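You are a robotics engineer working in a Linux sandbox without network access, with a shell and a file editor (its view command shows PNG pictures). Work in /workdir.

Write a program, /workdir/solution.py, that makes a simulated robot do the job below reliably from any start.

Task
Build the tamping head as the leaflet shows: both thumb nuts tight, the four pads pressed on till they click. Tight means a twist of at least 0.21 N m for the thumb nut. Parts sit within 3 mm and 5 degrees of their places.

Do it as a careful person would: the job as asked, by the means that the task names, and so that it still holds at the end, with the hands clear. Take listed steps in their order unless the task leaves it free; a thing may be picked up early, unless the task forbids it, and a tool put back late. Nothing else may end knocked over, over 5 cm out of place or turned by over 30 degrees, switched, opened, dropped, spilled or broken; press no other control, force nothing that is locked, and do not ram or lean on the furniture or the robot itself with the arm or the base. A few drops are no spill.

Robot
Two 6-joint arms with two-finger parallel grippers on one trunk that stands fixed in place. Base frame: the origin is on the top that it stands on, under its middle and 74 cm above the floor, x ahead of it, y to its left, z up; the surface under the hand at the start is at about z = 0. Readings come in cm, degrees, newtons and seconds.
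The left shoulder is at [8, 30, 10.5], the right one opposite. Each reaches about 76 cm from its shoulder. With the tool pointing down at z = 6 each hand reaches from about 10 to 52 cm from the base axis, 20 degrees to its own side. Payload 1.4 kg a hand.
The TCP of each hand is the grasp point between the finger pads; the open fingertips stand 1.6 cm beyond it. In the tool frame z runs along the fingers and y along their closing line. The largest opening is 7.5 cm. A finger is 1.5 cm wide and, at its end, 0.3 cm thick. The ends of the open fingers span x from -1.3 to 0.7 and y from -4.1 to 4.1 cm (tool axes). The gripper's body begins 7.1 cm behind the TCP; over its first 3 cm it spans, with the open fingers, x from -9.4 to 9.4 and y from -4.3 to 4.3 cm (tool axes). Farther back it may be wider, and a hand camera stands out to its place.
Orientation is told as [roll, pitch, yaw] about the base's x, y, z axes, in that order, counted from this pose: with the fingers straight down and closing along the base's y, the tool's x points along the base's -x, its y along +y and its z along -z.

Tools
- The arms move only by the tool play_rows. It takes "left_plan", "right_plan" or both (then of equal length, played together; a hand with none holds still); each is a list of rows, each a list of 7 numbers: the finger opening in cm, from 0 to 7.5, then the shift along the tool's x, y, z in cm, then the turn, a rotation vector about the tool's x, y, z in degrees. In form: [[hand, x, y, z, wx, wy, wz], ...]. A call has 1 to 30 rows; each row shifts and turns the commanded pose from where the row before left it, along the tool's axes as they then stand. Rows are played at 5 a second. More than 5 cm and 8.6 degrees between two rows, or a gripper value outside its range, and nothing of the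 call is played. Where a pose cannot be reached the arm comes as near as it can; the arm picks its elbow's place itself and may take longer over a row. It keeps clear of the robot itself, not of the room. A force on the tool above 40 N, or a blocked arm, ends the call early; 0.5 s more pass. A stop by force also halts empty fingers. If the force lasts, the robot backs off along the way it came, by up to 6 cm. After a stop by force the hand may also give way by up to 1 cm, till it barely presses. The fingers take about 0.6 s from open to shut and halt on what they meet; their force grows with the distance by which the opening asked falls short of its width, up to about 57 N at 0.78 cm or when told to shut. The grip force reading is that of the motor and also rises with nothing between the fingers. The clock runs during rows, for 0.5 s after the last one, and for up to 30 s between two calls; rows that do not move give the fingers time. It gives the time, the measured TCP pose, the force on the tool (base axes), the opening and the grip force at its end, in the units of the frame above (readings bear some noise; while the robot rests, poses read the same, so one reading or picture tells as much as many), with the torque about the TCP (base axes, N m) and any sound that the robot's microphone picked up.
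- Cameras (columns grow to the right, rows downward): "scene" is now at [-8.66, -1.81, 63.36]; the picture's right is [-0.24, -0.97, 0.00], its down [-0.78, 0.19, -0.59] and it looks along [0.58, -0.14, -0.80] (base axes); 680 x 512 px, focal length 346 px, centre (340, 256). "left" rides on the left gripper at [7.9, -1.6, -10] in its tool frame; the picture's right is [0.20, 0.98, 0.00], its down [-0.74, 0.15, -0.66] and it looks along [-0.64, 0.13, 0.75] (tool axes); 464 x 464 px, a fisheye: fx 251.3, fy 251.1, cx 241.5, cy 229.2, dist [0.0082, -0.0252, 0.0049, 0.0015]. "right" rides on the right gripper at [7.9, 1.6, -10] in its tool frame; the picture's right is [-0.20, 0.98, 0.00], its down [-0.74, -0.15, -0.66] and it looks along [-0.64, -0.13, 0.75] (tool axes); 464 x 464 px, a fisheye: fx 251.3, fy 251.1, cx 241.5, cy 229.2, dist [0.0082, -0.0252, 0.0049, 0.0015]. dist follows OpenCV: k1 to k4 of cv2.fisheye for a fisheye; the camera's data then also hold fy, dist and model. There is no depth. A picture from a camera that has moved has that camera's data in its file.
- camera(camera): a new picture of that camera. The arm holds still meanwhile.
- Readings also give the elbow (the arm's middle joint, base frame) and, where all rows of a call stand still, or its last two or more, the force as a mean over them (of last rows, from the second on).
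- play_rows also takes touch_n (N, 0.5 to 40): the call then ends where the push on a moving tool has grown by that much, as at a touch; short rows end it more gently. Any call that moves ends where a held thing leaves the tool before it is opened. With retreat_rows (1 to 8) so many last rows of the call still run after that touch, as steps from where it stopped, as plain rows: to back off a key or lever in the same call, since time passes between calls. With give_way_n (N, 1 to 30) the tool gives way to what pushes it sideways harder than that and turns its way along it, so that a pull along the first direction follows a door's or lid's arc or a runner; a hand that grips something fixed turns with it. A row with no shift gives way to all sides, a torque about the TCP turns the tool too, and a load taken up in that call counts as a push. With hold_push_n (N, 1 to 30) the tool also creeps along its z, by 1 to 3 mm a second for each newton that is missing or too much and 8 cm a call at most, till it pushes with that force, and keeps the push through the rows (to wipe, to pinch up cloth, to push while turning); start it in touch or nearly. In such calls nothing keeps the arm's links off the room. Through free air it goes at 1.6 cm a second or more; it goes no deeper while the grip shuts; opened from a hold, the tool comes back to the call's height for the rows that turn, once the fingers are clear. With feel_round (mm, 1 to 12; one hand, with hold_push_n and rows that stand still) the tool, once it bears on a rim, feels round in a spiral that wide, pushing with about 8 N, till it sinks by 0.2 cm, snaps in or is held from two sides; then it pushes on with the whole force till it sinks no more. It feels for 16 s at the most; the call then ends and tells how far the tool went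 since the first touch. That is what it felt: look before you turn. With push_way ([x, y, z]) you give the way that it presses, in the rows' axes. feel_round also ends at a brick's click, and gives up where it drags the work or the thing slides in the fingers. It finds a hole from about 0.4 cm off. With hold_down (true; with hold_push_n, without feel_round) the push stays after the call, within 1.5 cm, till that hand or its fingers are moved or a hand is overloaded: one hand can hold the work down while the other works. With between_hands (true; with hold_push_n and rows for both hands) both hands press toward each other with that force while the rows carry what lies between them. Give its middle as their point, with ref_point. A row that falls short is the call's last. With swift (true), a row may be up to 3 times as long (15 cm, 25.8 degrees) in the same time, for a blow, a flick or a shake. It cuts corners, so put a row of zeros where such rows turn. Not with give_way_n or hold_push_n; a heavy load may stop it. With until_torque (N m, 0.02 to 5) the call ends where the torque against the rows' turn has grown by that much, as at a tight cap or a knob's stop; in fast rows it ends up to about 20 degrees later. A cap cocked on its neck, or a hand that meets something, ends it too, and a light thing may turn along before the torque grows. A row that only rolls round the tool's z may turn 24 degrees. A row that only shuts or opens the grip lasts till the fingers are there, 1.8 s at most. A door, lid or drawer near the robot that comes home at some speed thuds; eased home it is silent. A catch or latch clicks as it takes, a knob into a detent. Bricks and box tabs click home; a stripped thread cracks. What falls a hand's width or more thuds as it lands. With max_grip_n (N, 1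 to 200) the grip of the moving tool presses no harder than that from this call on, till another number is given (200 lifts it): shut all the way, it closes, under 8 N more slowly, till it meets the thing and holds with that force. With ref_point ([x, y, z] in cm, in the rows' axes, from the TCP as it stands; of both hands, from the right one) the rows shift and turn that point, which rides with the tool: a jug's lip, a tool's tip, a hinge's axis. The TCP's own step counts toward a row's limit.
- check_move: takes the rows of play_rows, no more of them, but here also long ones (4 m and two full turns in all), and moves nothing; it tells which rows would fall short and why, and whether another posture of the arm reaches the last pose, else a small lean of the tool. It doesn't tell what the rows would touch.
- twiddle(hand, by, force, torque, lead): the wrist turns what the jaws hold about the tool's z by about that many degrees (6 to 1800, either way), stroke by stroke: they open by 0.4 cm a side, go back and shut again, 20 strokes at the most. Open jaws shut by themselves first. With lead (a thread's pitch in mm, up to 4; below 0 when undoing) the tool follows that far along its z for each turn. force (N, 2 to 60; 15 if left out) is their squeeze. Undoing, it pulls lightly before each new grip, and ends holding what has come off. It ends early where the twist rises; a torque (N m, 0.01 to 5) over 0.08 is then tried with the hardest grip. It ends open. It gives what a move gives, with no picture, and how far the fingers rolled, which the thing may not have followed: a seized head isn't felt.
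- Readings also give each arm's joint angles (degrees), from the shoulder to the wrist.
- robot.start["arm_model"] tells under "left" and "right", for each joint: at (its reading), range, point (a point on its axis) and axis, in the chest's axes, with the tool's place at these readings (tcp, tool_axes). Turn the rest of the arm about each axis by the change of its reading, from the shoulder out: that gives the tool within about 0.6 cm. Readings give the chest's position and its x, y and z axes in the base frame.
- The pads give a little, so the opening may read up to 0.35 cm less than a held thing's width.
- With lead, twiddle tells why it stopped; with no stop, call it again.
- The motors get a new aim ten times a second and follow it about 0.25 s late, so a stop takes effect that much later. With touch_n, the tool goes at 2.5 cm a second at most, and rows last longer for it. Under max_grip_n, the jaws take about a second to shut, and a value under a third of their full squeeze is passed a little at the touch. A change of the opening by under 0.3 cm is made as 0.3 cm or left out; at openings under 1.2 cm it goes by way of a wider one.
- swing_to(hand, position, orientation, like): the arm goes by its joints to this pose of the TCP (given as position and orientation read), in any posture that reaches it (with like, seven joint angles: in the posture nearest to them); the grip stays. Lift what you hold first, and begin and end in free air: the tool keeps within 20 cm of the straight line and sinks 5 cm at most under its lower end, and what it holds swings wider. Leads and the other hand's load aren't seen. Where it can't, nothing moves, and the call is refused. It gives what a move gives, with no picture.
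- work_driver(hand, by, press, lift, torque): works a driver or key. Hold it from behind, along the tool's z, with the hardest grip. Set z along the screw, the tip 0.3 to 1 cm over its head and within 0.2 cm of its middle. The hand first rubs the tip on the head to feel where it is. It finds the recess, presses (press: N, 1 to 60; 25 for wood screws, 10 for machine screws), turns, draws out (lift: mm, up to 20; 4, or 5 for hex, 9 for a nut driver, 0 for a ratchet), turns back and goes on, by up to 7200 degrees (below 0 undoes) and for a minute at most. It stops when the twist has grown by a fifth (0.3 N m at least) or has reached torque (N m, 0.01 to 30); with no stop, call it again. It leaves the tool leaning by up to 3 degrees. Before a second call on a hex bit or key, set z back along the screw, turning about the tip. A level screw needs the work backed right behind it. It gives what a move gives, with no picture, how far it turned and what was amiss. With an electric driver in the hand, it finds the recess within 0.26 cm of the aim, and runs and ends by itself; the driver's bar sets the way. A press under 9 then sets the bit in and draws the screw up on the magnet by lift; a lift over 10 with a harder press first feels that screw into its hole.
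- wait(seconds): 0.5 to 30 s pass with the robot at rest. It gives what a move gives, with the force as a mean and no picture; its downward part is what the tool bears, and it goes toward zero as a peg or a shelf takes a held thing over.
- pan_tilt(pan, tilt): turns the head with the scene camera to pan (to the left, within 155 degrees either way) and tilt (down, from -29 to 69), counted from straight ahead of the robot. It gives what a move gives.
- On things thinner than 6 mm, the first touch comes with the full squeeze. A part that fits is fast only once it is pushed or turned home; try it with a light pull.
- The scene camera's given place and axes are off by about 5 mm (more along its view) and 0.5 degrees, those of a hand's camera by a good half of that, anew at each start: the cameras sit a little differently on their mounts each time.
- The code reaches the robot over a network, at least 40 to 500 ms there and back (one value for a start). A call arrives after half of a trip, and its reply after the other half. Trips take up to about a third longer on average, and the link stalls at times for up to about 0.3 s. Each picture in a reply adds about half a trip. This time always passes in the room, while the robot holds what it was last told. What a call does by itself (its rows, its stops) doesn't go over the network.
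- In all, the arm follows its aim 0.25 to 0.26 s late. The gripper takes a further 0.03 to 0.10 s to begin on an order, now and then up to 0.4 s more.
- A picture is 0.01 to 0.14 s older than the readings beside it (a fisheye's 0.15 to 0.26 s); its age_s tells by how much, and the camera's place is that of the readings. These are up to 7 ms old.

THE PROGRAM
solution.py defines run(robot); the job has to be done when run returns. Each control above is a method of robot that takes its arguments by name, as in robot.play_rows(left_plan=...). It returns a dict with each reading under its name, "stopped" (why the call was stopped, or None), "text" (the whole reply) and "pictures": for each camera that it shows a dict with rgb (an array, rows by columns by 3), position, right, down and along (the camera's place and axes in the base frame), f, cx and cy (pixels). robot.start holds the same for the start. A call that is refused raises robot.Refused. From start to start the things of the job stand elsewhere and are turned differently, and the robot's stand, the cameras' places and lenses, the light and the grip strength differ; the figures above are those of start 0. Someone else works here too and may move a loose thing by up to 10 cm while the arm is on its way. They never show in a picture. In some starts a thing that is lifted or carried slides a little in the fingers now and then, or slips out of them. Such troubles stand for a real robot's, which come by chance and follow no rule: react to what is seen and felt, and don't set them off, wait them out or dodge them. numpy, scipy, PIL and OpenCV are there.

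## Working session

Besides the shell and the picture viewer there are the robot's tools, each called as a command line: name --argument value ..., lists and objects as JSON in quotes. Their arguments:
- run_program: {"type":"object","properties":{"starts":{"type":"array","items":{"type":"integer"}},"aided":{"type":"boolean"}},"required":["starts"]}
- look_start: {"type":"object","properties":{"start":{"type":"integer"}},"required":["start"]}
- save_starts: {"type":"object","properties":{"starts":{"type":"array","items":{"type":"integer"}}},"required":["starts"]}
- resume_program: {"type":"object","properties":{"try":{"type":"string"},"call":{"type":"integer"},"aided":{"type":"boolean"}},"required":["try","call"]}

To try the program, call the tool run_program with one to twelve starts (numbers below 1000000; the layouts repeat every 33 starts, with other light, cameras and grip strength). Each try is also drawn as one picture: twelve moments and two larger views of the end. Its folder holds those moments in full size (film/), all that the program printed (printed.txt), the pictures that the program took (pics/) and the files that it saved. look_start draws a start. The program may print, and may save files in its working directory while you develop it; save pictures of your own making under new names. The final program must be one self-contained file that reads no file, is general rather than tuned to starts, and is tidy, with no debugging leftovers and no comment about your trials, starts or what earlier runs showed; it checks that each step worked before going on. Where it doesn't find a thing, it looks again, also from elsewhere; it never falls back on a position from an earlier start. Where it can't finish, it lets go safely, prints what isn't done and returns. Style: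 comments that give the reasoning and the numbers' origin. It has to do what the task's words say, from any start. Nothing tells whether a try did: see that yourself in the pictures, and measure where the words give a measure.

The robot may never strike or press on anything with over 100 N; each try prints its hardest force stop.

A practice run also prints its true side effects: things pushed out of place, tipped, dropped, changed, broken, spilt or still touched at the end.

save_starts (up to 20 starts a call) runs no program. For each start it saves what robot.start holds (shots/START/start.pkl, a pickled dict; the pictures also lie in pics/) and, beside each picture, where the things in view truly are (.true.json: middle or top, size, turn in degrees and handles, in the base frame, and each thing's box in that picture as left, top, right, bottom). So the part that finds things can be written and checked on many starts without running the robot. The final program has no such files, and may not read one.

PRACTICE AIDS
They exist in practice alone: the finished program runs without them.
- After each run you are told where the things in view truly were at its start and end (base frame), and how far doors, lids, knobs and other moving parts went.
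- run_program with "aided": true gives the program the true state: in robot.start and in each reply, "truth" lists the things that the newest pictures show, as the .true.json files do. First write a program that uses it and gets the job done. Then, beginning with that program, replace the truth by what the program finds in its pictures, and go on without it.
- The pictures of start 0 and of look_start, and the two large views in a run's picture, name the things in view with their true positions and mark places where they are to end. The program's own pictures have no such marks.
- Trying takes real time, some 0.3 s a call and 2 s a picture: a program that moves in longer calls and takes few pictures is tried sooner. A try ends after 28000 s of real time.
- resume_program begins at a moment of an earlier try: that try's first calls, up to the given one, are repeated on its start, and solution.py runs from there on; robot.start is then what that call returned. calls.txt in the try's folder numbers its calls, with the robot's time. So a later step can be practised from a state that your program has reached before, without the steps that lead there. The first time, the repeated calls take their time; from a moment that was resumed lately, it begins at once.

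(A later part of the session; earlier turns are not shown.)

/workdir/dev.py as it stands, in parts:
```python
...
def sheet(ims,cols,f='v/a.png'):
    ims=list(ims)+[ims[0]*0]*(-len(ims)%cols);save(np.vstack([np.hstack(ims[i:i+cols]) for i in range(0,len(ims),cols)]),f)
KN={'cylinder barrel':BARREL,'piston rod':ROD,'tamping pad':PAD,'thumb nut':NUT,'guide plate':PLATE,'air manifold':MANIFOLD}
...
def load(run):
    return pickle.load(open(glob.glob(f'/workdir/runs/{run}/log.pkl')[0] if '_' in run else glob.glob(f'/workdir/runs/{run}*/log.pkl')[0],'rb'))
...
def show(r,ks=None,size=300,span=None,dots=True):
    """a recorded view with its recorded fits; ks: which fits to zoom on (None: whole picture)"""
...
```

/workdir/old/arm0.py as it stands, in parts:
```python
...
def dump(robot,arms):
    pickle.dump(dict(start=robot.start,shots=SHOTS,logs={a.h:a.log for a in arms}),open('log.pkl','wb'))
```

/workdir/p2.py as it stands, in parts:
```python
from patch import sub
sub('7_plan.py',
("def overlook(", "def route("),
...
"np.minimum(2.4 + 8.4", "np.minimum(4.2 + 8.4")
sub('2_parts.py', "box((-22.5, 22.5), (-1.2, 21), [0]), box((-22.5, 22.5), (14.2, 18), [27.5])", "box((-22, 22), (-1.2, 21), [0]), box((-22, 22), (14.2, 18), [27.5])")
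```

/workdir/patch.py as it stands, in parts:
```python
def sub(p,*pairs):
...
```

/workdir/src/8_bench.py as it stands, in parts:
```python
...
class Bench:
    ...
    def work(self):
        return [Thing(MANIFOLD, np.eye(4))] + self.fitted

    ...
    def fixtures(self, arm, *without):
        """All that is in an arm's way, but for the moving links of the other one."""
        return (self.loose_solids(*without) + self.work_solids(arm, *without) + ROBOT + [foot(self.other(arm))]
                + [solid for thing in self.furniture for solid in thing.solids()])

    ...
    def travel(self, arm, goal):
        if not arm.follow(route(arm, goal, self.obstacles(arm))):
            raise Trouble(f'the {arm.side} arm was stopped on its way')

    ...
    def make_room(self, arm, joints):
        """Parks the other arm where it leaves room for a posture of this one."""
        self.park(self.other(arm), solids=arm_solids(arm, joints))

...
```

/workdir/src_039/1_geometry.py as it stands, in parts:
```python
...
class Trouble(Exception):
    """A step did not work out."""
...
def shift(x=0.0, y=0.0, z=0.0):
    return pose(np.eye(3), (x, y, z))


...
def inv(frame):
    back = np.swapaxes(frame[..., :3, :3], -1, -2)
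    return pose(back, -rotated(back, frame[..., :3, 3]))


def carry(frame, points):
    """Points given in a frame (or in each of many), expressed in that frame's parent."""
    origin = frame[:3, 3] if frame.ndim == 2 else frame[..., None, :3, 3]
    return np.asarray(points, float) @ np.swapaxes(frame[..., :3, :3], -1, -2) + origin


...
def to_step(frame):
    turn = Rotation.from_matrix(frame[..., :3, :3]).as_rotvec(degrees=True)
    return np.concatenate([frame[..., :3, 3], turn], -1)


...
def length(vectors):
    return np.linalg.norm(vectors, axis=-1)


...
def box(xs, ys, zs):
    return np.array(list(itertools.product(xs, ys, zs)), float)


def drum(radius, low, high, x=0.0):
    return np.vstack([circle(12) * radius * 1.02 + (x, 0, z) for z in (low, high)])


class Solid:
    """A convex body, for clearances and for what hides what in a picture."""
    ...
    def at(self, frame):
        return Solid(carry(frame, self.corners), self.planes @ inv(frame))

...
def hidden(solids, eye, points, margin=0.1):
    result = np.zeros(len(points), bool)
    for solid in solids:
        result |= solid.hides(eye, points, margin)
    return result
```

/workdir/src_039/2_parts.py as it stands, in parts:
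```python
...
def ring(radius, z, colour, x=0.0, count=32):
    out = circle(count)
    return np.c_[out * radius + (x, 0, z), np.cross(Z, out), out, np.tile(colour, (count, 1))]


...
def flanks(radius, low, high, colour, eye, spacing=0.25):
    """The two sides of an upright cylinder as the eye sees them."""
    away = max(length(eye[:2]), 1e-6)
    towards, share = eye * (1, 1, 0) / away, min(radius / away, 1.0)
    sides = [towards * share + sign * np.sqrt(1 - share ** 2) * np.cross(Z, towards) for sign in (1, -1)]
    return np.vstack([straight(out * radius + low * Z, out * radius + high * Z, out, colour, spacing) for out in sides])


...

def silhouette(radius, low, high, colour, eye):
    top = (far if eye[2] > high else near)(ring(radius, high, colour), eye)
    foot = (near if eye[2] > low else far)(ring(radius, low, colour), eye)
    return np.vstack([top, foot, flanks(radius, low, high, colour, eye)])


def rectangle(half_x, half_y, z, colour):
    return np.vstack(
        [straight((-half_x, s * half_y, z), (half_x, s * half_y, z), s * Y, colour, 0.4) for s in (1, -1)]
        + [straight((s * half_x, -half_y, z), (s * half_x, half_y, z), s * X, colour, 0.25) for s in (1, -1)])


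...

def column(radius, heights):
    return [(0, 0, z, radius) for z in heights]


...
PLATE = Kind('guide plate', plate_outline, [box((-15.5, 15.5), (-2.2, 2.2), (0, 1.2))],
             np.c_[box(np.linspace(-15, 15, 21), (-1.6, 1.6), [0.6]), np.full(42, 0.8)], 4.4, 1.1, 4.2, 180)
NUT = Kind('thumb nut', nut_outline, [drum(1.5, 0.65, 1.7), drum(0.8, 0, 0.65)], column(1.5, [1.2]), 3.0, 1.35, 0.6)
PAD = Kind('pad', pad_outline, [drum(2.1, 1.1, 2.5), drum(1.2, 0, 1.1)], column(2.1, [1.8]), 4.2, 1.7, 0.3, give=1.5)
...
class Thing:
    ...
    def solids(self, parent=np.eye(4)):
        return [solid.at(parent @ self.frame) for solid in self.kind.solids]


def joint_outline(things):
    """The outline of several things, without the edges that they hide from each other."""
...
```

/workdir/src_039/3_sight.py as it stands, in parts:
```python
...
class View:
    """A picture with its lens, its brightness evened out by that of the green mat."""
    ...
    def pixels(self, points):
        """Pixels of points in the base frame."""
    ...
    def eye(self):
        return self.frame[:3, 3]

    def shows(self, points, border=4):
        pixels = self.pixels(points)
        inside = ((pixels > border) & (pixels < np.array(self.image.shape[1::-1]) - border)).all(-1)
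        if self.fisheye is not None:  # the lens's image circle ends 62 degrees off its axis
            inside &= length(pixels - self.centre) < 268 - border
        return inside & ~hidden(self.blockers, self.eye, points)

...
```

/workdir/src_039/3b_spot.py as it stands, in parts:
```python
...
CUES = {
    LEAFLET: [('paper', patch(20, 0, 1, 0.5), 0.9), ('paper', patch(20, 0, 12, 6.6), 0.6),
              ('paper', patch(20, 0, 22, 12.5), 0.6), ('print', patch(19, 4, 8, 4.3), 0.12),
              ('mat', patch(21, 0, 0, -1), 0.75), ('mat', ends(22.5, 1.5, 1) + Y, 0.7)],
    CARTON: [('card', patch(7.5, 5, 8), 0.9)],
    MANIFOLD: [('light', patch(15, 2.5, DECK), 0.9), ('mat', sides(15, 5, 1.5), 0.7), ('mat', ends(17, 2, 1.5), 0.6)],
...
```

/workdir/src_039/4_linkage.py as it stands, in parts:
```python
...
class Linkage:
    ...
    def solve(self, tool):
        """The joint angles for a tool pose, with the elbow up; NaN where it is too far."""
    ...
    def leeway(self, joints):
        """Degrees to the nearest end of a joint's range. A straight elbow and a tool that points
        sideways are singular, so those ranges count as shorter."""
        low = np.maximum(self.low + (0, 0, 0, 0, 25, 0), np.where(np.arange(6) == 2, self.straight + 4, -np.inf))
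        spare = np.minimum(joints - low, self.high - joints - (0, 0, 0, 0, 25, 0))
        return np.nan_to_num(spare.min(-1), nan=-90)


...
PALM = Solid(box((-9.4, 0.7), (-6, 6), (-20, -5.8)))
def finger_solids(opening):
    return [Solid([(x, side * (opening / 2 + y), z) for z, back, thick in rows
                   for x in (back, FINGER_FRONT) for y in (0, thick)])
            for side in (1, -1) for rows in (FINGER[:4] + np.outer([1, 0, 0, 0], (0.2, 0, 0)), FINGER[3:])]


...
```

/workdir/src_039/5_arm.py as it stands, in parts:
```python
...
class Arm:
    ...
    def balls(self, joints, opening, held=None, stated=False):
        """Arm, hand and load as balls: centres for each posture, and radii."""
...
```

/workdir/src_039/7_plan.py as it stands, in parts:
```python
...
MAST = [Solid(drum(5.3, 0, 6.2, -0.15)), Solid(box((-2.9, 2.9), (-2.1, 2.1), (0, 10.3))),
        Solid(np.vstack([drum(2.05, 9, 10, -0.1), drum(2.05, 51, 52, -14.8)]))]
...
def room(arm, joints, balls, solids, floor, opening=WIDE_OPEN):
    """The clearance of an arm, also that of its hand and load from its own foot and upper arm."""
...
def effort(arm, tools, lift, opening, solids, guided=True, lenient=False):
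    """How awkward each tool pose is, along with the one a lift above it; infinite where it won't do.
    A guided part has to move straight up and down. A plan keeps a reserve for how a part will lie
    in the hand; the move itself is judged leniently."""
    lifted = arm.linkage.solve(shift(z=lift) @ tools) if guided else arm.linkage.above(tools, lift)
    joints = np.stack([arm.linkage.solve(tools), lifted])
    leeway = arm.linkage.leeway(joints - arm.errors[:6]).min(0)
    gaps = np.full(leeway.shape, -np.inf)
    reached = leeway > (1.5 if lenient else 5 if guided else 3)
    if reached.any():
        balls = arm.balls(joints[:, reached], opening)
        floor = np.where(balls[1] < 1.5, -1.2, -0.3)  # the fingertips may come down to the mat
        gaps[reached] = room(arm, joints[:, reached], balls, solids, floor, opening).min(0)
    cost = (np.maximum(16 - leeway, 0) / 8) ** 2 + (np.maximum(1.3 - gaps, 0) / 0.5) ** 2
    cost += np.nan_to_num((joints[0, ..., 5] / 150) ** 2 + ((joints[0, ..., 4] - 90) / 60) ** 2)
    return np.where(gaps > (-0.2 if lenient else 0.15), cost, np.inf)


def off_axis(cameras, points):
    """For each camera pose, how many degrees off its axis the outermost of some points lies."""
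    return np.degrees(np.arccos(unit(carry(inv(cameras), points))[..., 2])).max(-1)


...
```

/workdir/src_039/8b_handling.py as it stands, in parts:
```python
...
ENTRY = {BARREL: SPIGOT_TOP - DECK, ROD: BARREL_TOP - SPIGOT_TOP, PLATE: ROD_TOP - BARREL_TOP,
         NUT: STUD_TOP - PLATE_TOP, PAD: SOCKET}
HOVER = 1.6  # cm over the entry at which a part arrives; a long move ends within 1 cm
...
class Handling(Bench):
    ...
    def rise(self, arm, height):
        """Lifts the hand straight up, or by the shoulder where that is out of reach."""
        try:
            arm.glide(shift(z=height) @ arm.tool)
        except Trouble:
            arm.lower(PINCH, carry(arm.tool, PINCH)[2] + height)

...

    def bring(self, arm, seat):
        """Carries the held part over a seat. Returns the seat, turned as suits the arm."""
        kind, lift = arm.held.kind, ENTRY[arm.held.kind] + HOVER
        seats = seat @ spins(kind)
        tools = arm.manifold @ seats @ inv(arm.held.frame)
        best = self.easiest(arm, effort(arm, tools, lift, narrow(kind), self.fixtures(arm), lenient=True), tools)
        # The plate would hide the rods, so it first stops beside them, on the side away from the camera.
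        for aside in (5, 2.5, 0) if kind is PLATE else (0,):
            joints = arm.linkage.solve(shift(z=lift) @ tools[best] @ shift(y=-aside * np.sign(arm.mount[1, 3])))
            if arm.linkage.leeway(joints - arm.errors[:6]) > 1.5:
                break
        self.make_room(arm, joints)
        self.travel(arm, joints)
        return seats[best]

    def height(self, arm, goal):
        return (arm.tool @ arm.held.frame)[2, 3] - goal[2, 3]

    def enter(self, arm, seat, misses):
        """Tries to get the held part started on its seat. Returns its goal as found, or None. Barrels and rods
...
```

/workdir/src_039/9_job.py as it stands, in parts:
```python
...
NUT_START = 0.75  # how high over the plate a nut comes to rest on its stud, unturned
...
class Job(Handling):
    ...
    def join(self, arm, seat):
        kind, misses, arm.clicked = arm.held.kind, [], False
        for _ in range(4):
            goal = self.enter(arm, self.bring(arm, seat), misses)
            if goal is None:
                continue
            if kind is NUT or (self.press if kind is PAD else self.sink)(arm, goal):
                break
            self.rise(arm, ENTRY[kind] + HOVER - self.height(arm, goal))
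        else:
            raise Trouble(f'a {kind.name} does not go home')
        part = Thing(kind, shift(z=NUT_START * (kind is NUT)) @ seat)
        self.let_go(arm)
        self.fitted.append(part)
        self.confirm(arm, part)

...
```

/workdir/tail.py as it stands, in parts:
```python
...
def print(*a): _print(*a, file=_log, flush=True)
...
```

```bash
cd /workdir && cat > t.py <<'EOF'
from dev import *
ims=[]
for run,ns in ('039_start43',[329]),('039_start51',[278,344]),('039_start59',[660,675,695,709]):
    L=load(run)
    for n in ns:
        r=min(L['views'],key=lambda r:abs(r['n']-n)); ims.append(show(r,size=400)); 
        T=L['truth'][r['n']]
        if run.endswith('59'):
            print(r['n'],[(t['name'][-3:],t['centre'],t['tilt']) for t in T if t['centre'][2]>6 and t['name'][-3:] in('pad','rod')])
L=load('039_start56')
for c in L['calls']:
    if 703<=c[0]<=708: print(c[0],c[1],len(c[2].get('left_plan',[])),c[3]['stopped'],[l for l in c[3]['text'].split('\n') if l.split(':')[0] not in c[3]][:3],c[3].get('left_position'),c[3].get('left_joint angles'))
L=load('039_start58')
for c in L['calls']:
    if 752<=c[0]<=760: print(c[0],c[1],len(c[2].get('right_plan',[])),c[3]['stopped'],[l for l in c[3]['text'].split('\n') if l.split(':')[0] not in c[3]][:3],c[3].get('right_position'),c[3].get('right_joint angles'))
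sheet(ims,4)
EOF
python3 t.py | cut -c1-420; grep -A14 "TROUBLE a pad" runs/039_start59/log.txt | tail -9 | cut -c1-150; grep -A40 "TROUBLE a pad" runs/039_start59/log.txt | grep "dip\|press\|heard\|plan" | cut -c1-150
```

```text
659 [('rod', [40.3, -14.0, 6.8], 0), ('rod', [38.7, -19.8, 6.8], 0), ('rod', [37.1, -25.6, 6.8], 0), ('rod', [41.9, -8.3, 6.8], 0), ('pad', [38.7, -19.9, 13.4], 1)]
675 [('rod', [40.3, -14.0, 6.8], 0), ('rod', [38.7, -19.8, 6.8], 0), ('rod', [37.1, -25.6, 6.8], 0), ('rod', [41.9, -8.3, 6.8], 0), ('pad', [38.5, -19.9, 12.4], 6)]
695 [('rod', [40.3, -14.0, 6.8], 0), ('rod', [38.7, -19.8, 6.8], 0), ('rod', [37.1, -25.6, 6.8], 0), ('rod', [41.9, -8.3, 6.8], 0), ('pad', [38.6, -19.8, 12.4], 5)]
708 [('rod', [40.3, -14.0, 6.8], 0), ('rod', [38.7, -19.8, 6.8], 0), ('rod', [37.1, -25.6, 6.8], 0), ('rod', [41.9, -8.3, 6.8], 0), ('pad', [38.8, -19.9, 13.2], 6)]
703 camera 0 None [] None None
704 swing_to 0 None [] [0.34, -16.56, 10.7] [97.5, 35.3, 0.0, 62.4, 61.6, 96.0, 17.0]
705 play_rows 27 None [] [0.26, -16.73, 6.84] [95.4, 41.0, 0.0, 61.0, 65.8, 73.7, -52.4]
706 swing_to 0 None [] [0.38, -16.84, 6.99] [95.2, 41.0, 0.0, 60.7, 65.8, 73.7, -52.3]
707 play_rows 30 None [] [29.58, -0.01, 22.21] [49.9, 11.2, 0.0, 71.6, 70.3, 78.3, -28.8]
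708 play_rows 30 None [] [35.95, 34.87, 30.78] [-9.4, -10.8, 0.0, 78.1, 70.2, 89.0, -2.4]
752 swing_to 0 None [] [9.96, 16.97, 11.64] [82.0, 29.7, 0.0, 70.7, 54.0, 74.3, -26.8]
753 play_rows 7 None [] [11.43, 18.02, 5.79] [80.8, 32.7, 0.0, 79.5, 41.7, 75.0, -28.1]
754 camera 0 None [] None None
755 play_rows 7 None [] [11.47, 18.38, 4.12] [80.9, 33.3, 0.0, 82.8, 36.8, 75.0, -28.1]
756 swing_to 0 None [] [11.48, 18.56, 4.17] [80.8, 33.2, 0.0, 82.8, 36.4, 75.0, -28.0]
757 play_rows 6 None [] [11.46, 18.54, 4.46] [80.9, 33.2, 0.0, 82.2, 37.1, 74.9, -28.0]
759 play_rows 30 None [] [16.9, -2.03, 32.36] [69.0, -14.4, 0.0, 79.6, 67.0, 89.9, -2.8]
760 play_rows 30 None [] [30.14, -25.08, 44.53] [14.9, -23.3, 0.0, 65.7, 67.8, 94.4, -2.0]
  down [ 0.    0.01 -0.19  0.03  0.22 -0.06] 0.45740956422726453
plan pad 0.0 right [ 34.01 -39.99] 10 -9.0
  picked [ 0.07 -0.02  0.09  0.04  0.62 -0.26] 3.27 741
  held [ 0.01 -0.   -0.03  0.    0.33  0.  ] 0.44 14
  held [ 0.05  0.   -0.07 -0.01  0.5  -0.  ] 0.50 14
  held [-0.02 -0.03  0.03 -0.01  0.01  0.04] 0.51 19
  work [ 0.01  0.1   0.01  0.2  -0.    0.07] 0.86 406
  held [-0.01 -0.   -0.   -0.01  0.07  0.  ] 0.59 23
  work [ 0.05  0.1   0.01  0.19 -0.03  0.05] 0.86 370
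plan pad 0.0 right [ 34.01 -39.99] 10 -9.0
  dip [0. 0.] [0.01 0.01] z -0.93 press -0.08 [0.57 1.39 0.18] 748
  press 6 [ 0.01 -0.01 -0.01  0.64  1.49  0.25] [-1.6, -0.7, 7.9]
  press 12 [ 0.01 -0.01 -0.12  0.83  1.59  0.28] [-2.5, 0.1, 14.0]
  #751 heard snap
  press 18 [ 0.07  0.02 -0.26  1.02  1.9   0.27] [-1.4, -0.9, 19.7]
plan pad 0.2 right [ 44.02 -38.19] 10 3.0
  dip [0. 0.] [-0.06  0.04] z -0.90 press -0.01 [ 0.34  1.64 -0.21] 775
  press 6 [ 0.08 -0.11  0.02  0.4   1.63 -0.41] [0.9, 0.0, 8.2]
  press 12 [ 0.09  0.01 -0.14  0.33  1.82 -0.29] [-2.0, -0.8, 13.1]
  #778 heard snap
  press 18 [ 0.09  0.08 -0.29  0.29  1.92 -0.09] [-2.1, -1.5, 21.5]
plan pad 0.3 right [ 59. -37.] 20 9.0
```

View /workdir/v/a.png

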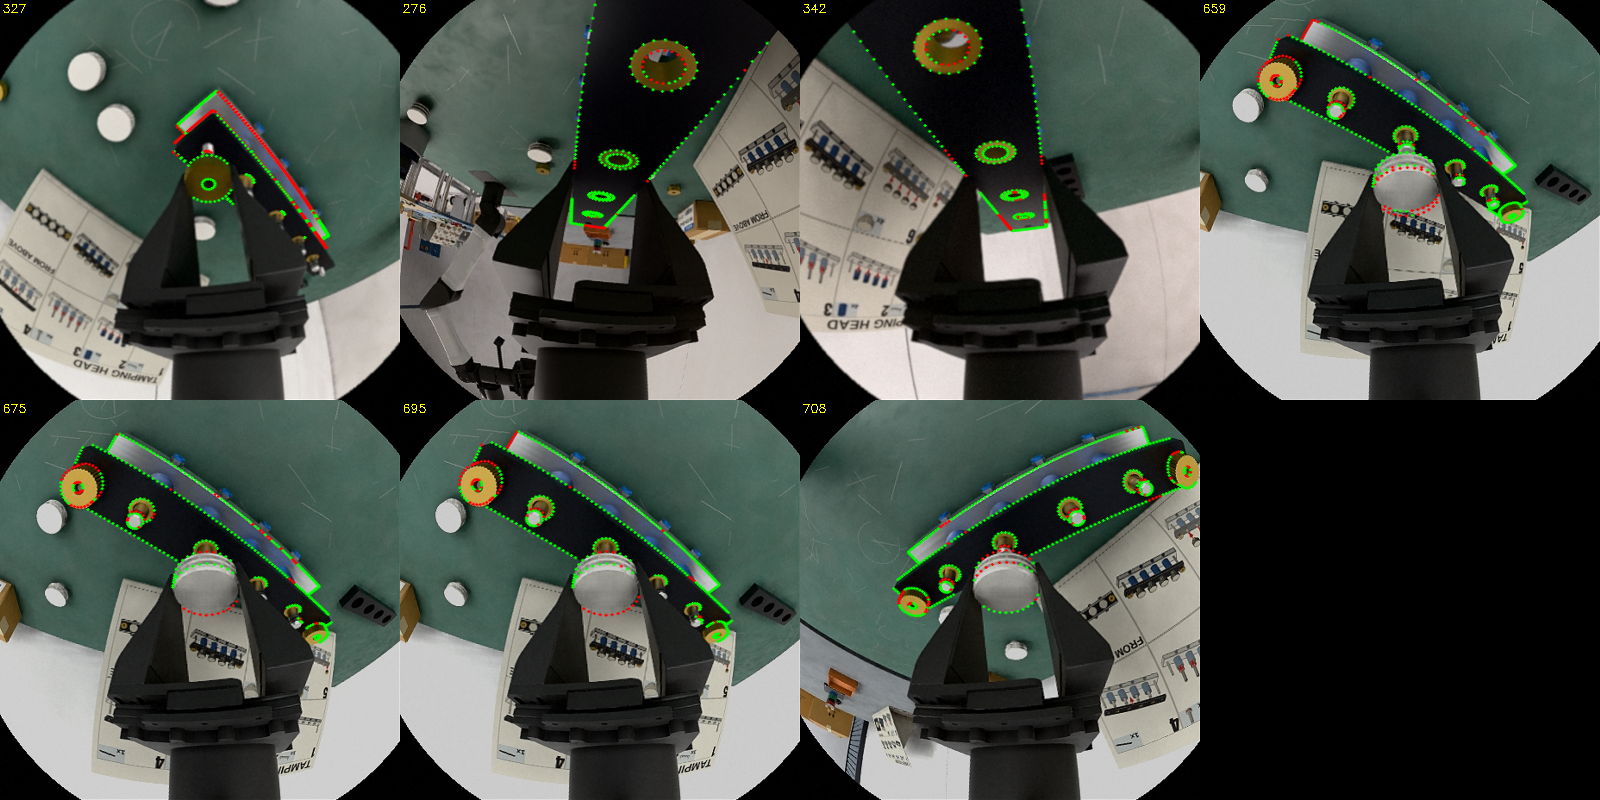

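```bash
cd /workdir && cat > t.py <<'EOF'
from dev import *
for run,n in ('039_start56',705),('039_start58',755):
    L=load(run)
    for c in L['calls']:
        if c[0]==n: print([l for l in c[3]['text'].split('\n') if 'reach' in l])
    m=L['marks']['trouble%d'%(n+1)];print([a['reading'] for a in m['arms']])
L=load('039_start43');r=[r for r in L['views'] if r['n']==327][0]
for f in r['fits']: print(f['name'],to_step(inv(f['expected'])@f['frame']),np.sqrt(np.diag(f['spread'])),f['share'],f['count'])
print(to_step(r['manifold']),[ (t['name'],t['centre'],t['yaw']) for t in L['truth'][327] if 'mani' in t['name'] or 'plate' in t['name']])
sheet([show(r,[1],size=600),show(r,[2],size=600),show(r,[2],size=600,dots=False)],3)
EOF
python3 t.py | cut -c1-900; grep "calibrated" runs/039_start43/log.txt; sed -n '/def offline/,$p' dev.py
```

```text
["left hand out of reach, approached as far as the arm can: row 23 (row 23: the arm would meet the robot's body; short by 0.5 cm and 1.0 degrees)"]
[array([ 95.23,  40.97,  60.77,  65.81,  73.7 , -52.34]), array([ 76.31, -24.02,  54.48,  67.46,  91.88,   2.01])]
["right hand out of reach, approached as far as the arm can: row 3 (row 3: the arm would meet the robot's body; short by 0.4 cm and 0.0 degrees)"]
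[array([-11.88, -26.57,  55.63,  69.39,  93.49,  -2.33]), array([ 80.83,  33.25,  82.79,  36.3 ,  74.92, -28.06])]
nut_outline [-0.01 -0.01 -0.   -0.08  0.2   0.  ] [0.07 0.06 0.21 0.5  0.65 0.47] 1.0 38
outline [-0.23  0.26 -0.12  0.34  0.31  0.23] [0.09 0.11 0.08 0.17 0.15 0.15] 0.38571428571428573 81
outline [-0.23  0.23 -0.06  0.11  0.13  0.59] [0.71 0.71 0.08 0.17 0.15 2.01] 0.4835680751173709 103
[30.62 -0.48  0.   -0.   -0.   91.47] [('air manifold', [30.8, -0.5, 5.0], -89.0), ('guide plate', [30.8, -0.4, 8.0], -89.0)]
calibrated left True 7 [ 0.03  0.11 -0.09 -1.27 -0.84  0.87] [30.65 -0.36  0.    0.   -0.   90.72]
calibrated right True 7 [ 0.29  0.1   0.21  1.44 -0.55  3.74] [30.44 -0.45  0.   -0.   -0.   91.19]
calibrated left True 7 [-0.05  0.39 -0.1  -1.65 -0.63  1.09] [30.78 -0.53 -0.   -0.    0.   91.2 ]
calibrated right True 7 [ 0.31 -0.09  0.34  1.38 -0.16  3.54] [30.72 -0.46  0.   -0.    0.   91.57]
def offline(folder,name):
    """the job as it was at a mark, without a robot"""
    m=load(folder)['marks'][name];r=Fake();r.start=m['start'];job=Job(r);K={k.name:k for k in CUES};T=lambda t:t and Thing(K[t[0]],*t[1:])
    job.loose,job.fitted,job.furniture=[T(t) for t in m['loose']],[T(t) for t in m['fitted']],[T(t) for t in m['furniture'] if isinstance(t,tuple)]
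    for a,d in zip(job.arms,m['arms']): a.state[:]=d.pop('state');d['held']=T(d['held']);a.__dict__.update(d);a.linkage=a.stated.moved(a.footing(a.errors))
    return job
```

View /workdir/v/a.png

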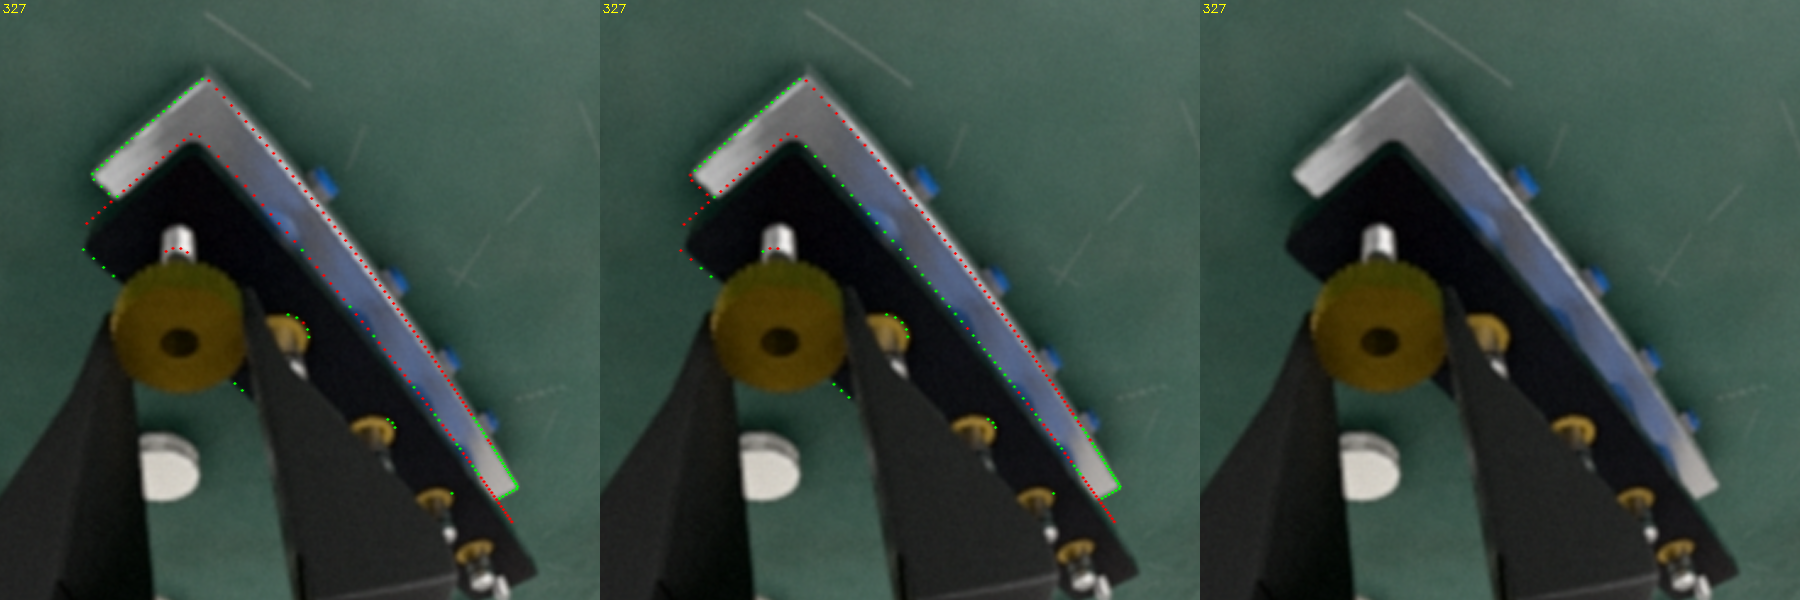

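```bash
cd /workdir && cat > p1.py <<'EOF'
from patch import sub
sub('7_plan.py',
 "    cost += np.nan_to_num((joints[0, ..., 5] / 150) ** 2 + ((joints[0, ..., 4] - 90) / 60) ** 2)\n",
 "    cost += np.nan_to_num((joints[0, ..., 5] / 150) ** 2 + ((joints[0, ..., 4] - 90) / 60) ** 2\n"
 "                          + (np.maximum(joints[0, ..., 0] - 65, 0) / 12) ** 2)  # across the chest the robot may balk\n")
sub('8b_handling.py',
 ("        # The plate would hide the rods", "        self.make_room(arm, joints)\n        self.travel(arm, joints)\n        return seats[best]"),
'''        tool = shift(z=lift) @ tools[best]
        joints = self.aside(arm, tool) if kind is PLATE else arm.linkage.solve(tool)
''',
 "    def bring(self, arm, seat):",
'''    def aside(self, arm, tool):
        """The plate hides what is under it. Of the postures beside a tool pose, the one that shows the most of it."""
        across = carry(arm.manifold, Y) - arm.manifold[:3, 3]
        outline, choices = joint_outline(self.work()), []
        for distance in 0, 2.5, -2.5, 4, -4, 5.5, -5.5, 7, -7:
            moved = shift(*distance * across) @ tool
            joints, camera = arm.linkage.solve(moved), moved @ arm.mount
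            if distance and not (arm.linkage.leeway(joints - arm.errors[:6]) > 1.5 and room(
                    arm, joints, arm.balls(joints, arm.gap, arm.held), self.fixtures(arm), 0, arm.gap) > 0.5):
                continue
            points = carry(arm.manifold, outline(carry(inv(arm.manifold), camera[:3, 3]))[:, :3])
            blockers = [solid.at(moved) for solid in finger_solids(arm.gap) + [PALM]] + arm.held.solids(moved)
            shown = ~hidden(blockers, camera[:3, 3], points) & (off_axis(camera, points[:, None]) < 50)
            choices.append((min(shown.sum(), 150) - 3 * abs(distance), joints))
        print('  aside', [c[0] for c in choices])  #DBG
        return max(choices, key=lambda choice: choice[0])[1]

    def bring(self, arm, seat):''')
sub('9_job.py',
 ("        for _ in range(4):\n            goal = self.enter(", "        part = Thing(kind, shift(z=NUT_START"),
'''        for _ in range(4):
            goal = self.enter(arm, self.bring(arm, seat), misses)
            if goal is None:
                continue
            if kind is NUT or (self.press if kind is PAD else self.sink)(arm, goal):
                break
            self.rise(arm, ENTRY[kind] + HOVER - self.height(arm, goal))
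            if kind is PAD:  # the push has tilted it in the fingers, so it has to be taken anew
                raise Trouble('a pad does not click')
        else:
            raise Trouble(f'a {kind.name} does not go home')
''')
EOF
python3 p1.py; sed -n 112,127p src/4_linkage.py; (timeout 550 python3 dry.py 18 26 10 & timeout 550 python3 dry.py 4 23 25; wait); grep -h aside v/dry{18,26,10,4,23,25}.txt
cat > t.py <<'EOF'
from dev import *
for s in (37,39,43,44,45,49,51,52,54,56,58,59):
    L=load('039_start%d'%s)
    print(s,[('%.2f'%r['fits'][-1]['share'],int(r['fits'][-1]['count'])) for r in L['views'] if r['held'] and r['held'][0]=='guide plate' and r['fits'] and r['fits'][-1]['name']=='outline'],end=';')
EOF
python3 t.py
```

```text
# A finger by its depth along the tool's z: its back edge (x) and its thickness. It is cranked
# and pointed; its front edge is straight.
FINGER = np.array([(1.65, -0.4, 0.3), (0.9, -0.9, 0.4), (0.1, -1.6, 0.6), (-0.9, -2.4, 0.9), (-1.9, -3.2, 1.2),
                   (-3.0, -4.0, 1.6), (-4.3, -5.2, 2.3), (-5.8, -6.5, 2.8)])
FINGER_FRONT = 0.7
PINCH = np.array([-0.1, 0.0, 0.9])  # the middle of the fingertips' faces
PALM = Solid(box((-9.4, 0.7), (-6, 6), (-20, -5.8)))


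def finger_solids(opening):
    return [Solid([(x, side * (opening / 2 + y), z) for z, back, thick in rows
                   for x in (back, FINGER_FRONT) for y in (0, thick)])
            for side in (1, -1) for rows in (FINGER[:4] + np.outer([1, 0, 0, 0], (0.2, 0, 0)), FINGER[3:])]


4 ok plans 15 max 5 strokes ['216', '152'] rows 2358 22s []
18 ok plans 17 max 10 strokes ['208', '136'] rows 2758 40s []
26 ok plans 15 max 9 strokes ['216', '136'] rows 2361 47s []
23 ok plans 15 max 7 strokes ['216', '152'] rows 2796 68s []
10 ok plans 15 max 7 strokes ['216', '216'] rows 2377 41s []
25 ok plans 15 max 9 strokes ['216', '136'] rows 2742 48s ["HIT -0.90 ['pick', 'pick', 'rise', 'glide', 'follow', '"]
  aside [np.int64(0), np.float64(74.5), np.float64(-7.5), np.int64(-6), np.float64(57.5), np.int64(51)]
  aside [np.int64(0), np.float64(81.5), np.float64(-7.5), np.int64(111), np.int64(53), np.float64(89.5), np.float64(86.5), 129, np.int64(87)]
  aside [np.int64(0), np.float64(77.5), np.float64(-7.5), np.int64(97), np.int64(17), np.float64(84.5), np.float64(64.5), 129, np.int64(75)]
  aside [np.int64(0), np.float64(-7.5), np.float64(79.5), np.int64(48), np.int64(106), np.float64(80.5), np.float64(87.5), np.int64(85), 129]
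  aside [np.int64(0), np.float64(78.5), np.float64(-7.5), np.int64(102), np.int64(20), np.float64(83.5), np.float64(78.5), 129, np.int64(75)]
  aside [np.int64(0), np.float64(82.5), np.float64(-7.5), np.int64(113), np.int64(46), np.float64(89.5), np.float64(80.5), 129, np.int64(84)]
37 [('0.72', 85), ('0.74', 88), ('0.74', 86)];39 [('0.79', 80)];43 [('0.63', 71)];44 [('0.77', 99)];45 [('0.73', 85)];49 [('0.82', 98), ('0.82', 99)];51 [('0.00', 0), ('0.00', 0), ('0.59', 65)];52 [('0.66', 93)];54 [('0.72', 103)];56 [('0.79', 89)];58 [('0.76', 93)];59 [('0.80', 109), ('0.82', 113)];
```

```bash
cd /workdir && cat > p1.py <<'EOF'
from patch import sub
sub('8b_handling.py',
 "for distance in 0, 2.5, -2.5, 4, -4, 5.5, -5.5, 7, -7:", "for distance in 5, -5, 7, -7, 2.5, -2.5, 0:",
 "min(shown.sum(), 150) - 3 * abs(distance)", "min(shown.sum(), 85)",
 "Of the postures beside a tool pose, the one that shows the most of it.", "A posture beside a tool pose that shows enough of it.")
EOF
python3 p1.py; grep -B3 -m1 HIT v/dry25.txt; cat > t.py <<'EOF'
from dev import *
for s in (0,7,20,29):
    L=load('038_start%d'%s);m=L['marks']['fallen']
    V=[r for r in L['views'] if r.get('fallen') is not None]
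    print(s,m['n'],len(V),[r['n'] for r in V],[n for n,p in L['scenes'] if n>60])
    T={}
    for n,tt in L['truth'].items():
        if n>m['n']-3:
            for t in tt:
                if t['tilt']>20: T[tuple(t['centre'])]=t
    print([(t['name'][-4:],t['centre'],t['yaw'],t['tilt']) for t in T.values()])
print(V[0]['fallen'], list(T.values())[0])
EOF
python3 t.py; cat e8.py
```

```text
  dip [0. 0.] [-0.01 -0.03] z -0.90 press 0.00 [ 0.36  1.41 -0.  ] 223
plan pad 3.2 right [10.9 18.5] 30 -9.0
  picked [-0.    0.    0.   -0.01  0.    0.  ] 4.08 231
HIT -0.90 ['pick', 'pick', 'rise', 'glide', 'follow', '<lambda>']
0 172 16 [65, 68, 70, 72, 98, 101, 104, 107, 132, 134, 136, 138, 158, 161, 163, 165] [168, 170, 172]
[('rrel', [19.9, 0.7, 1.6], -132.0, 90), (' rod', [18.4, 28.5, 1.0], -178.0, 96), (' nut', [7.7, -11.7, 1.2], -108.0, 47)]
7 168 16 [72, 75, 77, 80, 98, 101, 103, 106, 124, 126, 128, 131, 152, 155, 157, 160] [164, 166, 168]
[(' rod', [11.5, 8.2, 1.0], -134.0, 96), ('rrel', [18.0, 27.3, 1.6], -140.0, 90), (' pad', [19.6, 6.9, 1.7], 136.0, 45)]
20 186 16 [85, 88, 91, 93, 119, 122, 124, 126, 146, 149, 151, 153, 171, 173, 176, 179] [182, 184, 186]
[('rrel', [16.7, -15.9, 1.6], 15.0, 90), (' rod', [12.4, 41.4, 1.0], 32.0, 96), (' pad', [29.1, -26.7, 1.7], -57.0, 45)]
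29 184 16 [71, 74, 76, 78, 101, 104, 106, 108, 139, 141, 143, 145, 166, 169, 171, 174] [180, 182, 184]
[(' rod', [19.3, 28.2, 1.0], -179.0, 96), ('rrel', [17.0, -35.2, 1.6], 113.0, 90), (' pad', [18.3, -10.5, 1.7], -31.0, 45), (' nut', [7.9, 14.3, 1.2], -155.0, 47)]
('barrel', array([ 16., -38.,   0.])) {'name': 'piston rod', 'centre': [19.3, 28.2, 1.0], 'size': [2.4, 2.4, 7.6], 'yaw': -179.0, 'tilt': 96, 'foot_top_z': [-0.9, 2.9]}
whole = main
def topple(job, kind, rng):
    arm, part, lean, _ = job.cheapest(job.parts(kind), [(a, LEAN_COST, None) for a in job.ready_arms()])[1:]
    job.pick(arm, part, lean)
    R = kind.solids[0].corners[:, 0].max(); opts = []
    others = np.array([t.place for t in job.loose + job.fallen] + list(carry(arm.manifold, box(range(-15, 16, 5), [0], [0]))))
    yaw = rng.uniform(0, 360)
    for spot in job.spots(kind, 150):
        room_ = length(others - spot.place).min()
        for turn in (0, 180, 90, 270):
            frame = spot.frame @ pose((0, 0, yaw + turn)) @ pose((0, 48, 0), (0, 0, {BARREL: 1.5, ROD: 1.25, NUT: 1.0, PAD: 1.3}[kind]))
            tools = frame @ spins(kind) @ inv(arm.held.frame); tools = tools[abs(tools[:, 2, 1]) < .1]
            c = effort(arm, tools, LIFT, wide(kind), job.fixtures(arm), False, True)
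            opts.append((c.min() + max(13 - room_, 0) * 3 + (turn > 0) * 2 + (spot.place[0] < 18) * 4, tools[c.argmin()], spot))
    c, tool, spot = min(opts, key=lambda o: o[0]); print('topple', kind.name, c, spot.place)
    job.make_room(arm, arm.linkage.solve(tool))
    job.travel(arm, arm.linkage.above(tool, LIFT)); arm.glide(tool, .5)
    arm.set_opening(WIDE_OPEN); arm.held = None
    job.rise(arm, 4); job.fallen.append(spot)
    for joints in lookouts(arm, spot.place + 7 * circle(4), job.obstacles(arm), 4, (14, 24)):
        job.travel(arm, joints); v = arm.look(); v.rec['fallen'] = (kind.name, spot.place)
def main(robot):
    s = start_number(robot, (0, 7, 20, 29))
    if s is None: return whole(robot)
    job = Job(robot); job.get_ready(); job.fallen = []; rng = np.random.default_rng(s)
    for kind in BARREL, ROD, NUT, PAD:
        for _ in range(3):
            try: topple(job, kind, rng); break
            except Trouble as t:
                print('TROUBLE', t); job.recover()
                if job.mislaid: job.survey()
    for arm in job.arms: job.park(arm)
    for pan, tilt in SURVEY[0][1]: job.head_view(pan, tilt)
    LOG['fallen'] = [th(t) for t in job.fallen]
    mark(job, 'fallen')
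```

```bash
cd /workdir && cp -r src src_040a && cat > p1.py <<'EOF'
from patch import sub
sub('2_parts.py',
 ("def silhouette(", "def rectangle"),
'''def silhouette(radius, low, high, colour, eye):
    top = (far if eye[2] > high else near)(ring(radius, high, colour), eye)
    foot = (near if eye[2] > low else far)(ring(radius, low, colour), eye)
    top[:, 8], foot[:, 8] = 1, -1
    return np.vstack([top, foot, flanks(radius, low, high, colour, eye)])


''',
 "def column(radius, heights):",
'''def fallen_outline(pieces, holes=()):
    """The outline of a round part from any side: the silhouette of its cylinders (radius, low, high,
    colour), and the holes in its ends (radius, z, colour)."""
    solids = [Solid(drum(*piece[:3])) for piece in pieces]

    def outline(eye):
        tables = [ring(*hole, count=16) for hole in holes if (eye[2] > hole[1]) == (hole[1] > 0)]
        for piece, own in zip(pieces, solids):
            edges = silhouette(*piece, eye)
            others = [solid for solid in solids if solid is not own]
            tables.append(edges[~hidden(others, eye, 2 * edges[:, :3] - eye, 0)])
        return np.vstack(tables)
    return outline


def column(radius, heights):''')
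EOF
python3 p1.py; cat > fd.py <<'EOF'
"""test data: hand views of fallen parts, with the true middle and tilt"""
from dev import *
import os
def gather():
    D=[]
    for run in ['038_start%d'%s for s in (0,7,20,29,13)]+['036_start14']:
        L=load(run)
        for r in L['views']:
            for t in L.get('truth',{}).get(r['n'],[]):
                if t['name'] in KN and t['tilt']>30 and t['centre'][2]<2.2:
                    D.append(dict(run=run,n=r['n'],pic=r['pic'],tool=r['tool'],mount=r['mount'],gap=r['gap'],held=r['held'],kind=KN[t['name']].name,centre=np.array(t['centre']),tilt=t['tilt'],yaw=t['yaw']))
    pickle.dump(D,open('fallen.pkl','wb'))
if not os.path.exists('fallen.pkl'): gather()
K={k.name:k for k in CUES}
D=pickle.load(open('fallen.pkl','rb'))
def vw(d):
    v=View(d['pic']);v.frame=d['tool']@d['mount'];v.blockers=[s.at(d['tool']) for s in finger_solids(d['gap'])+[PALM]]+MAST
    if d['held']: v.blockers+=Thing(K[d['held'][0]],d['held'][1]).solids(d['tool'])
    return v
D=[d for d in D if vw(d).shows(d['centre']+box((-1,1),(-1,1),[0])).all() and length(vw(d).eye-d['centre'])<36]
def zoom(v,c,size=200,cm=10):
    p=v.pixels(c[None])[0];span=cm*250/length(v.eye-c);k=size/span
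    return np.clip(cv2.warpAffine(v.image,np.array([[k,0,size/2-k*p[0]],[0,k,size/2-k*p[1]]]),(size,size),flags=cv2.INTER_CUBIC),0,255).astype(np.uint8)
if __name__=='__main__':
    import collections;print(collections.Counter((d['kind'],d['tilt']) for d in D))
    R=sorted([d for d in D if d['kind']=='piston rod'],key=lambda d:length(vw(d).eye-d['centre']))[:12]
    N=sorted([d for d in D if d['tilt']>150],key=lambda d:length(vw(d).eye-d['centre']))[:6]
    sheet([zoom(vw(d),d['centre'],260) for d in R]+[zoom(vw(d),d['centre'],260,5) for d in N],6)
EOF
python3 fd.py
```

```text
Counter({('barrel', 90): 25, ('thumb nut', 180): 21, ('piston rod', 96): 16, ('pad', 45): 7, ('thumb nut', 47): 6})
```

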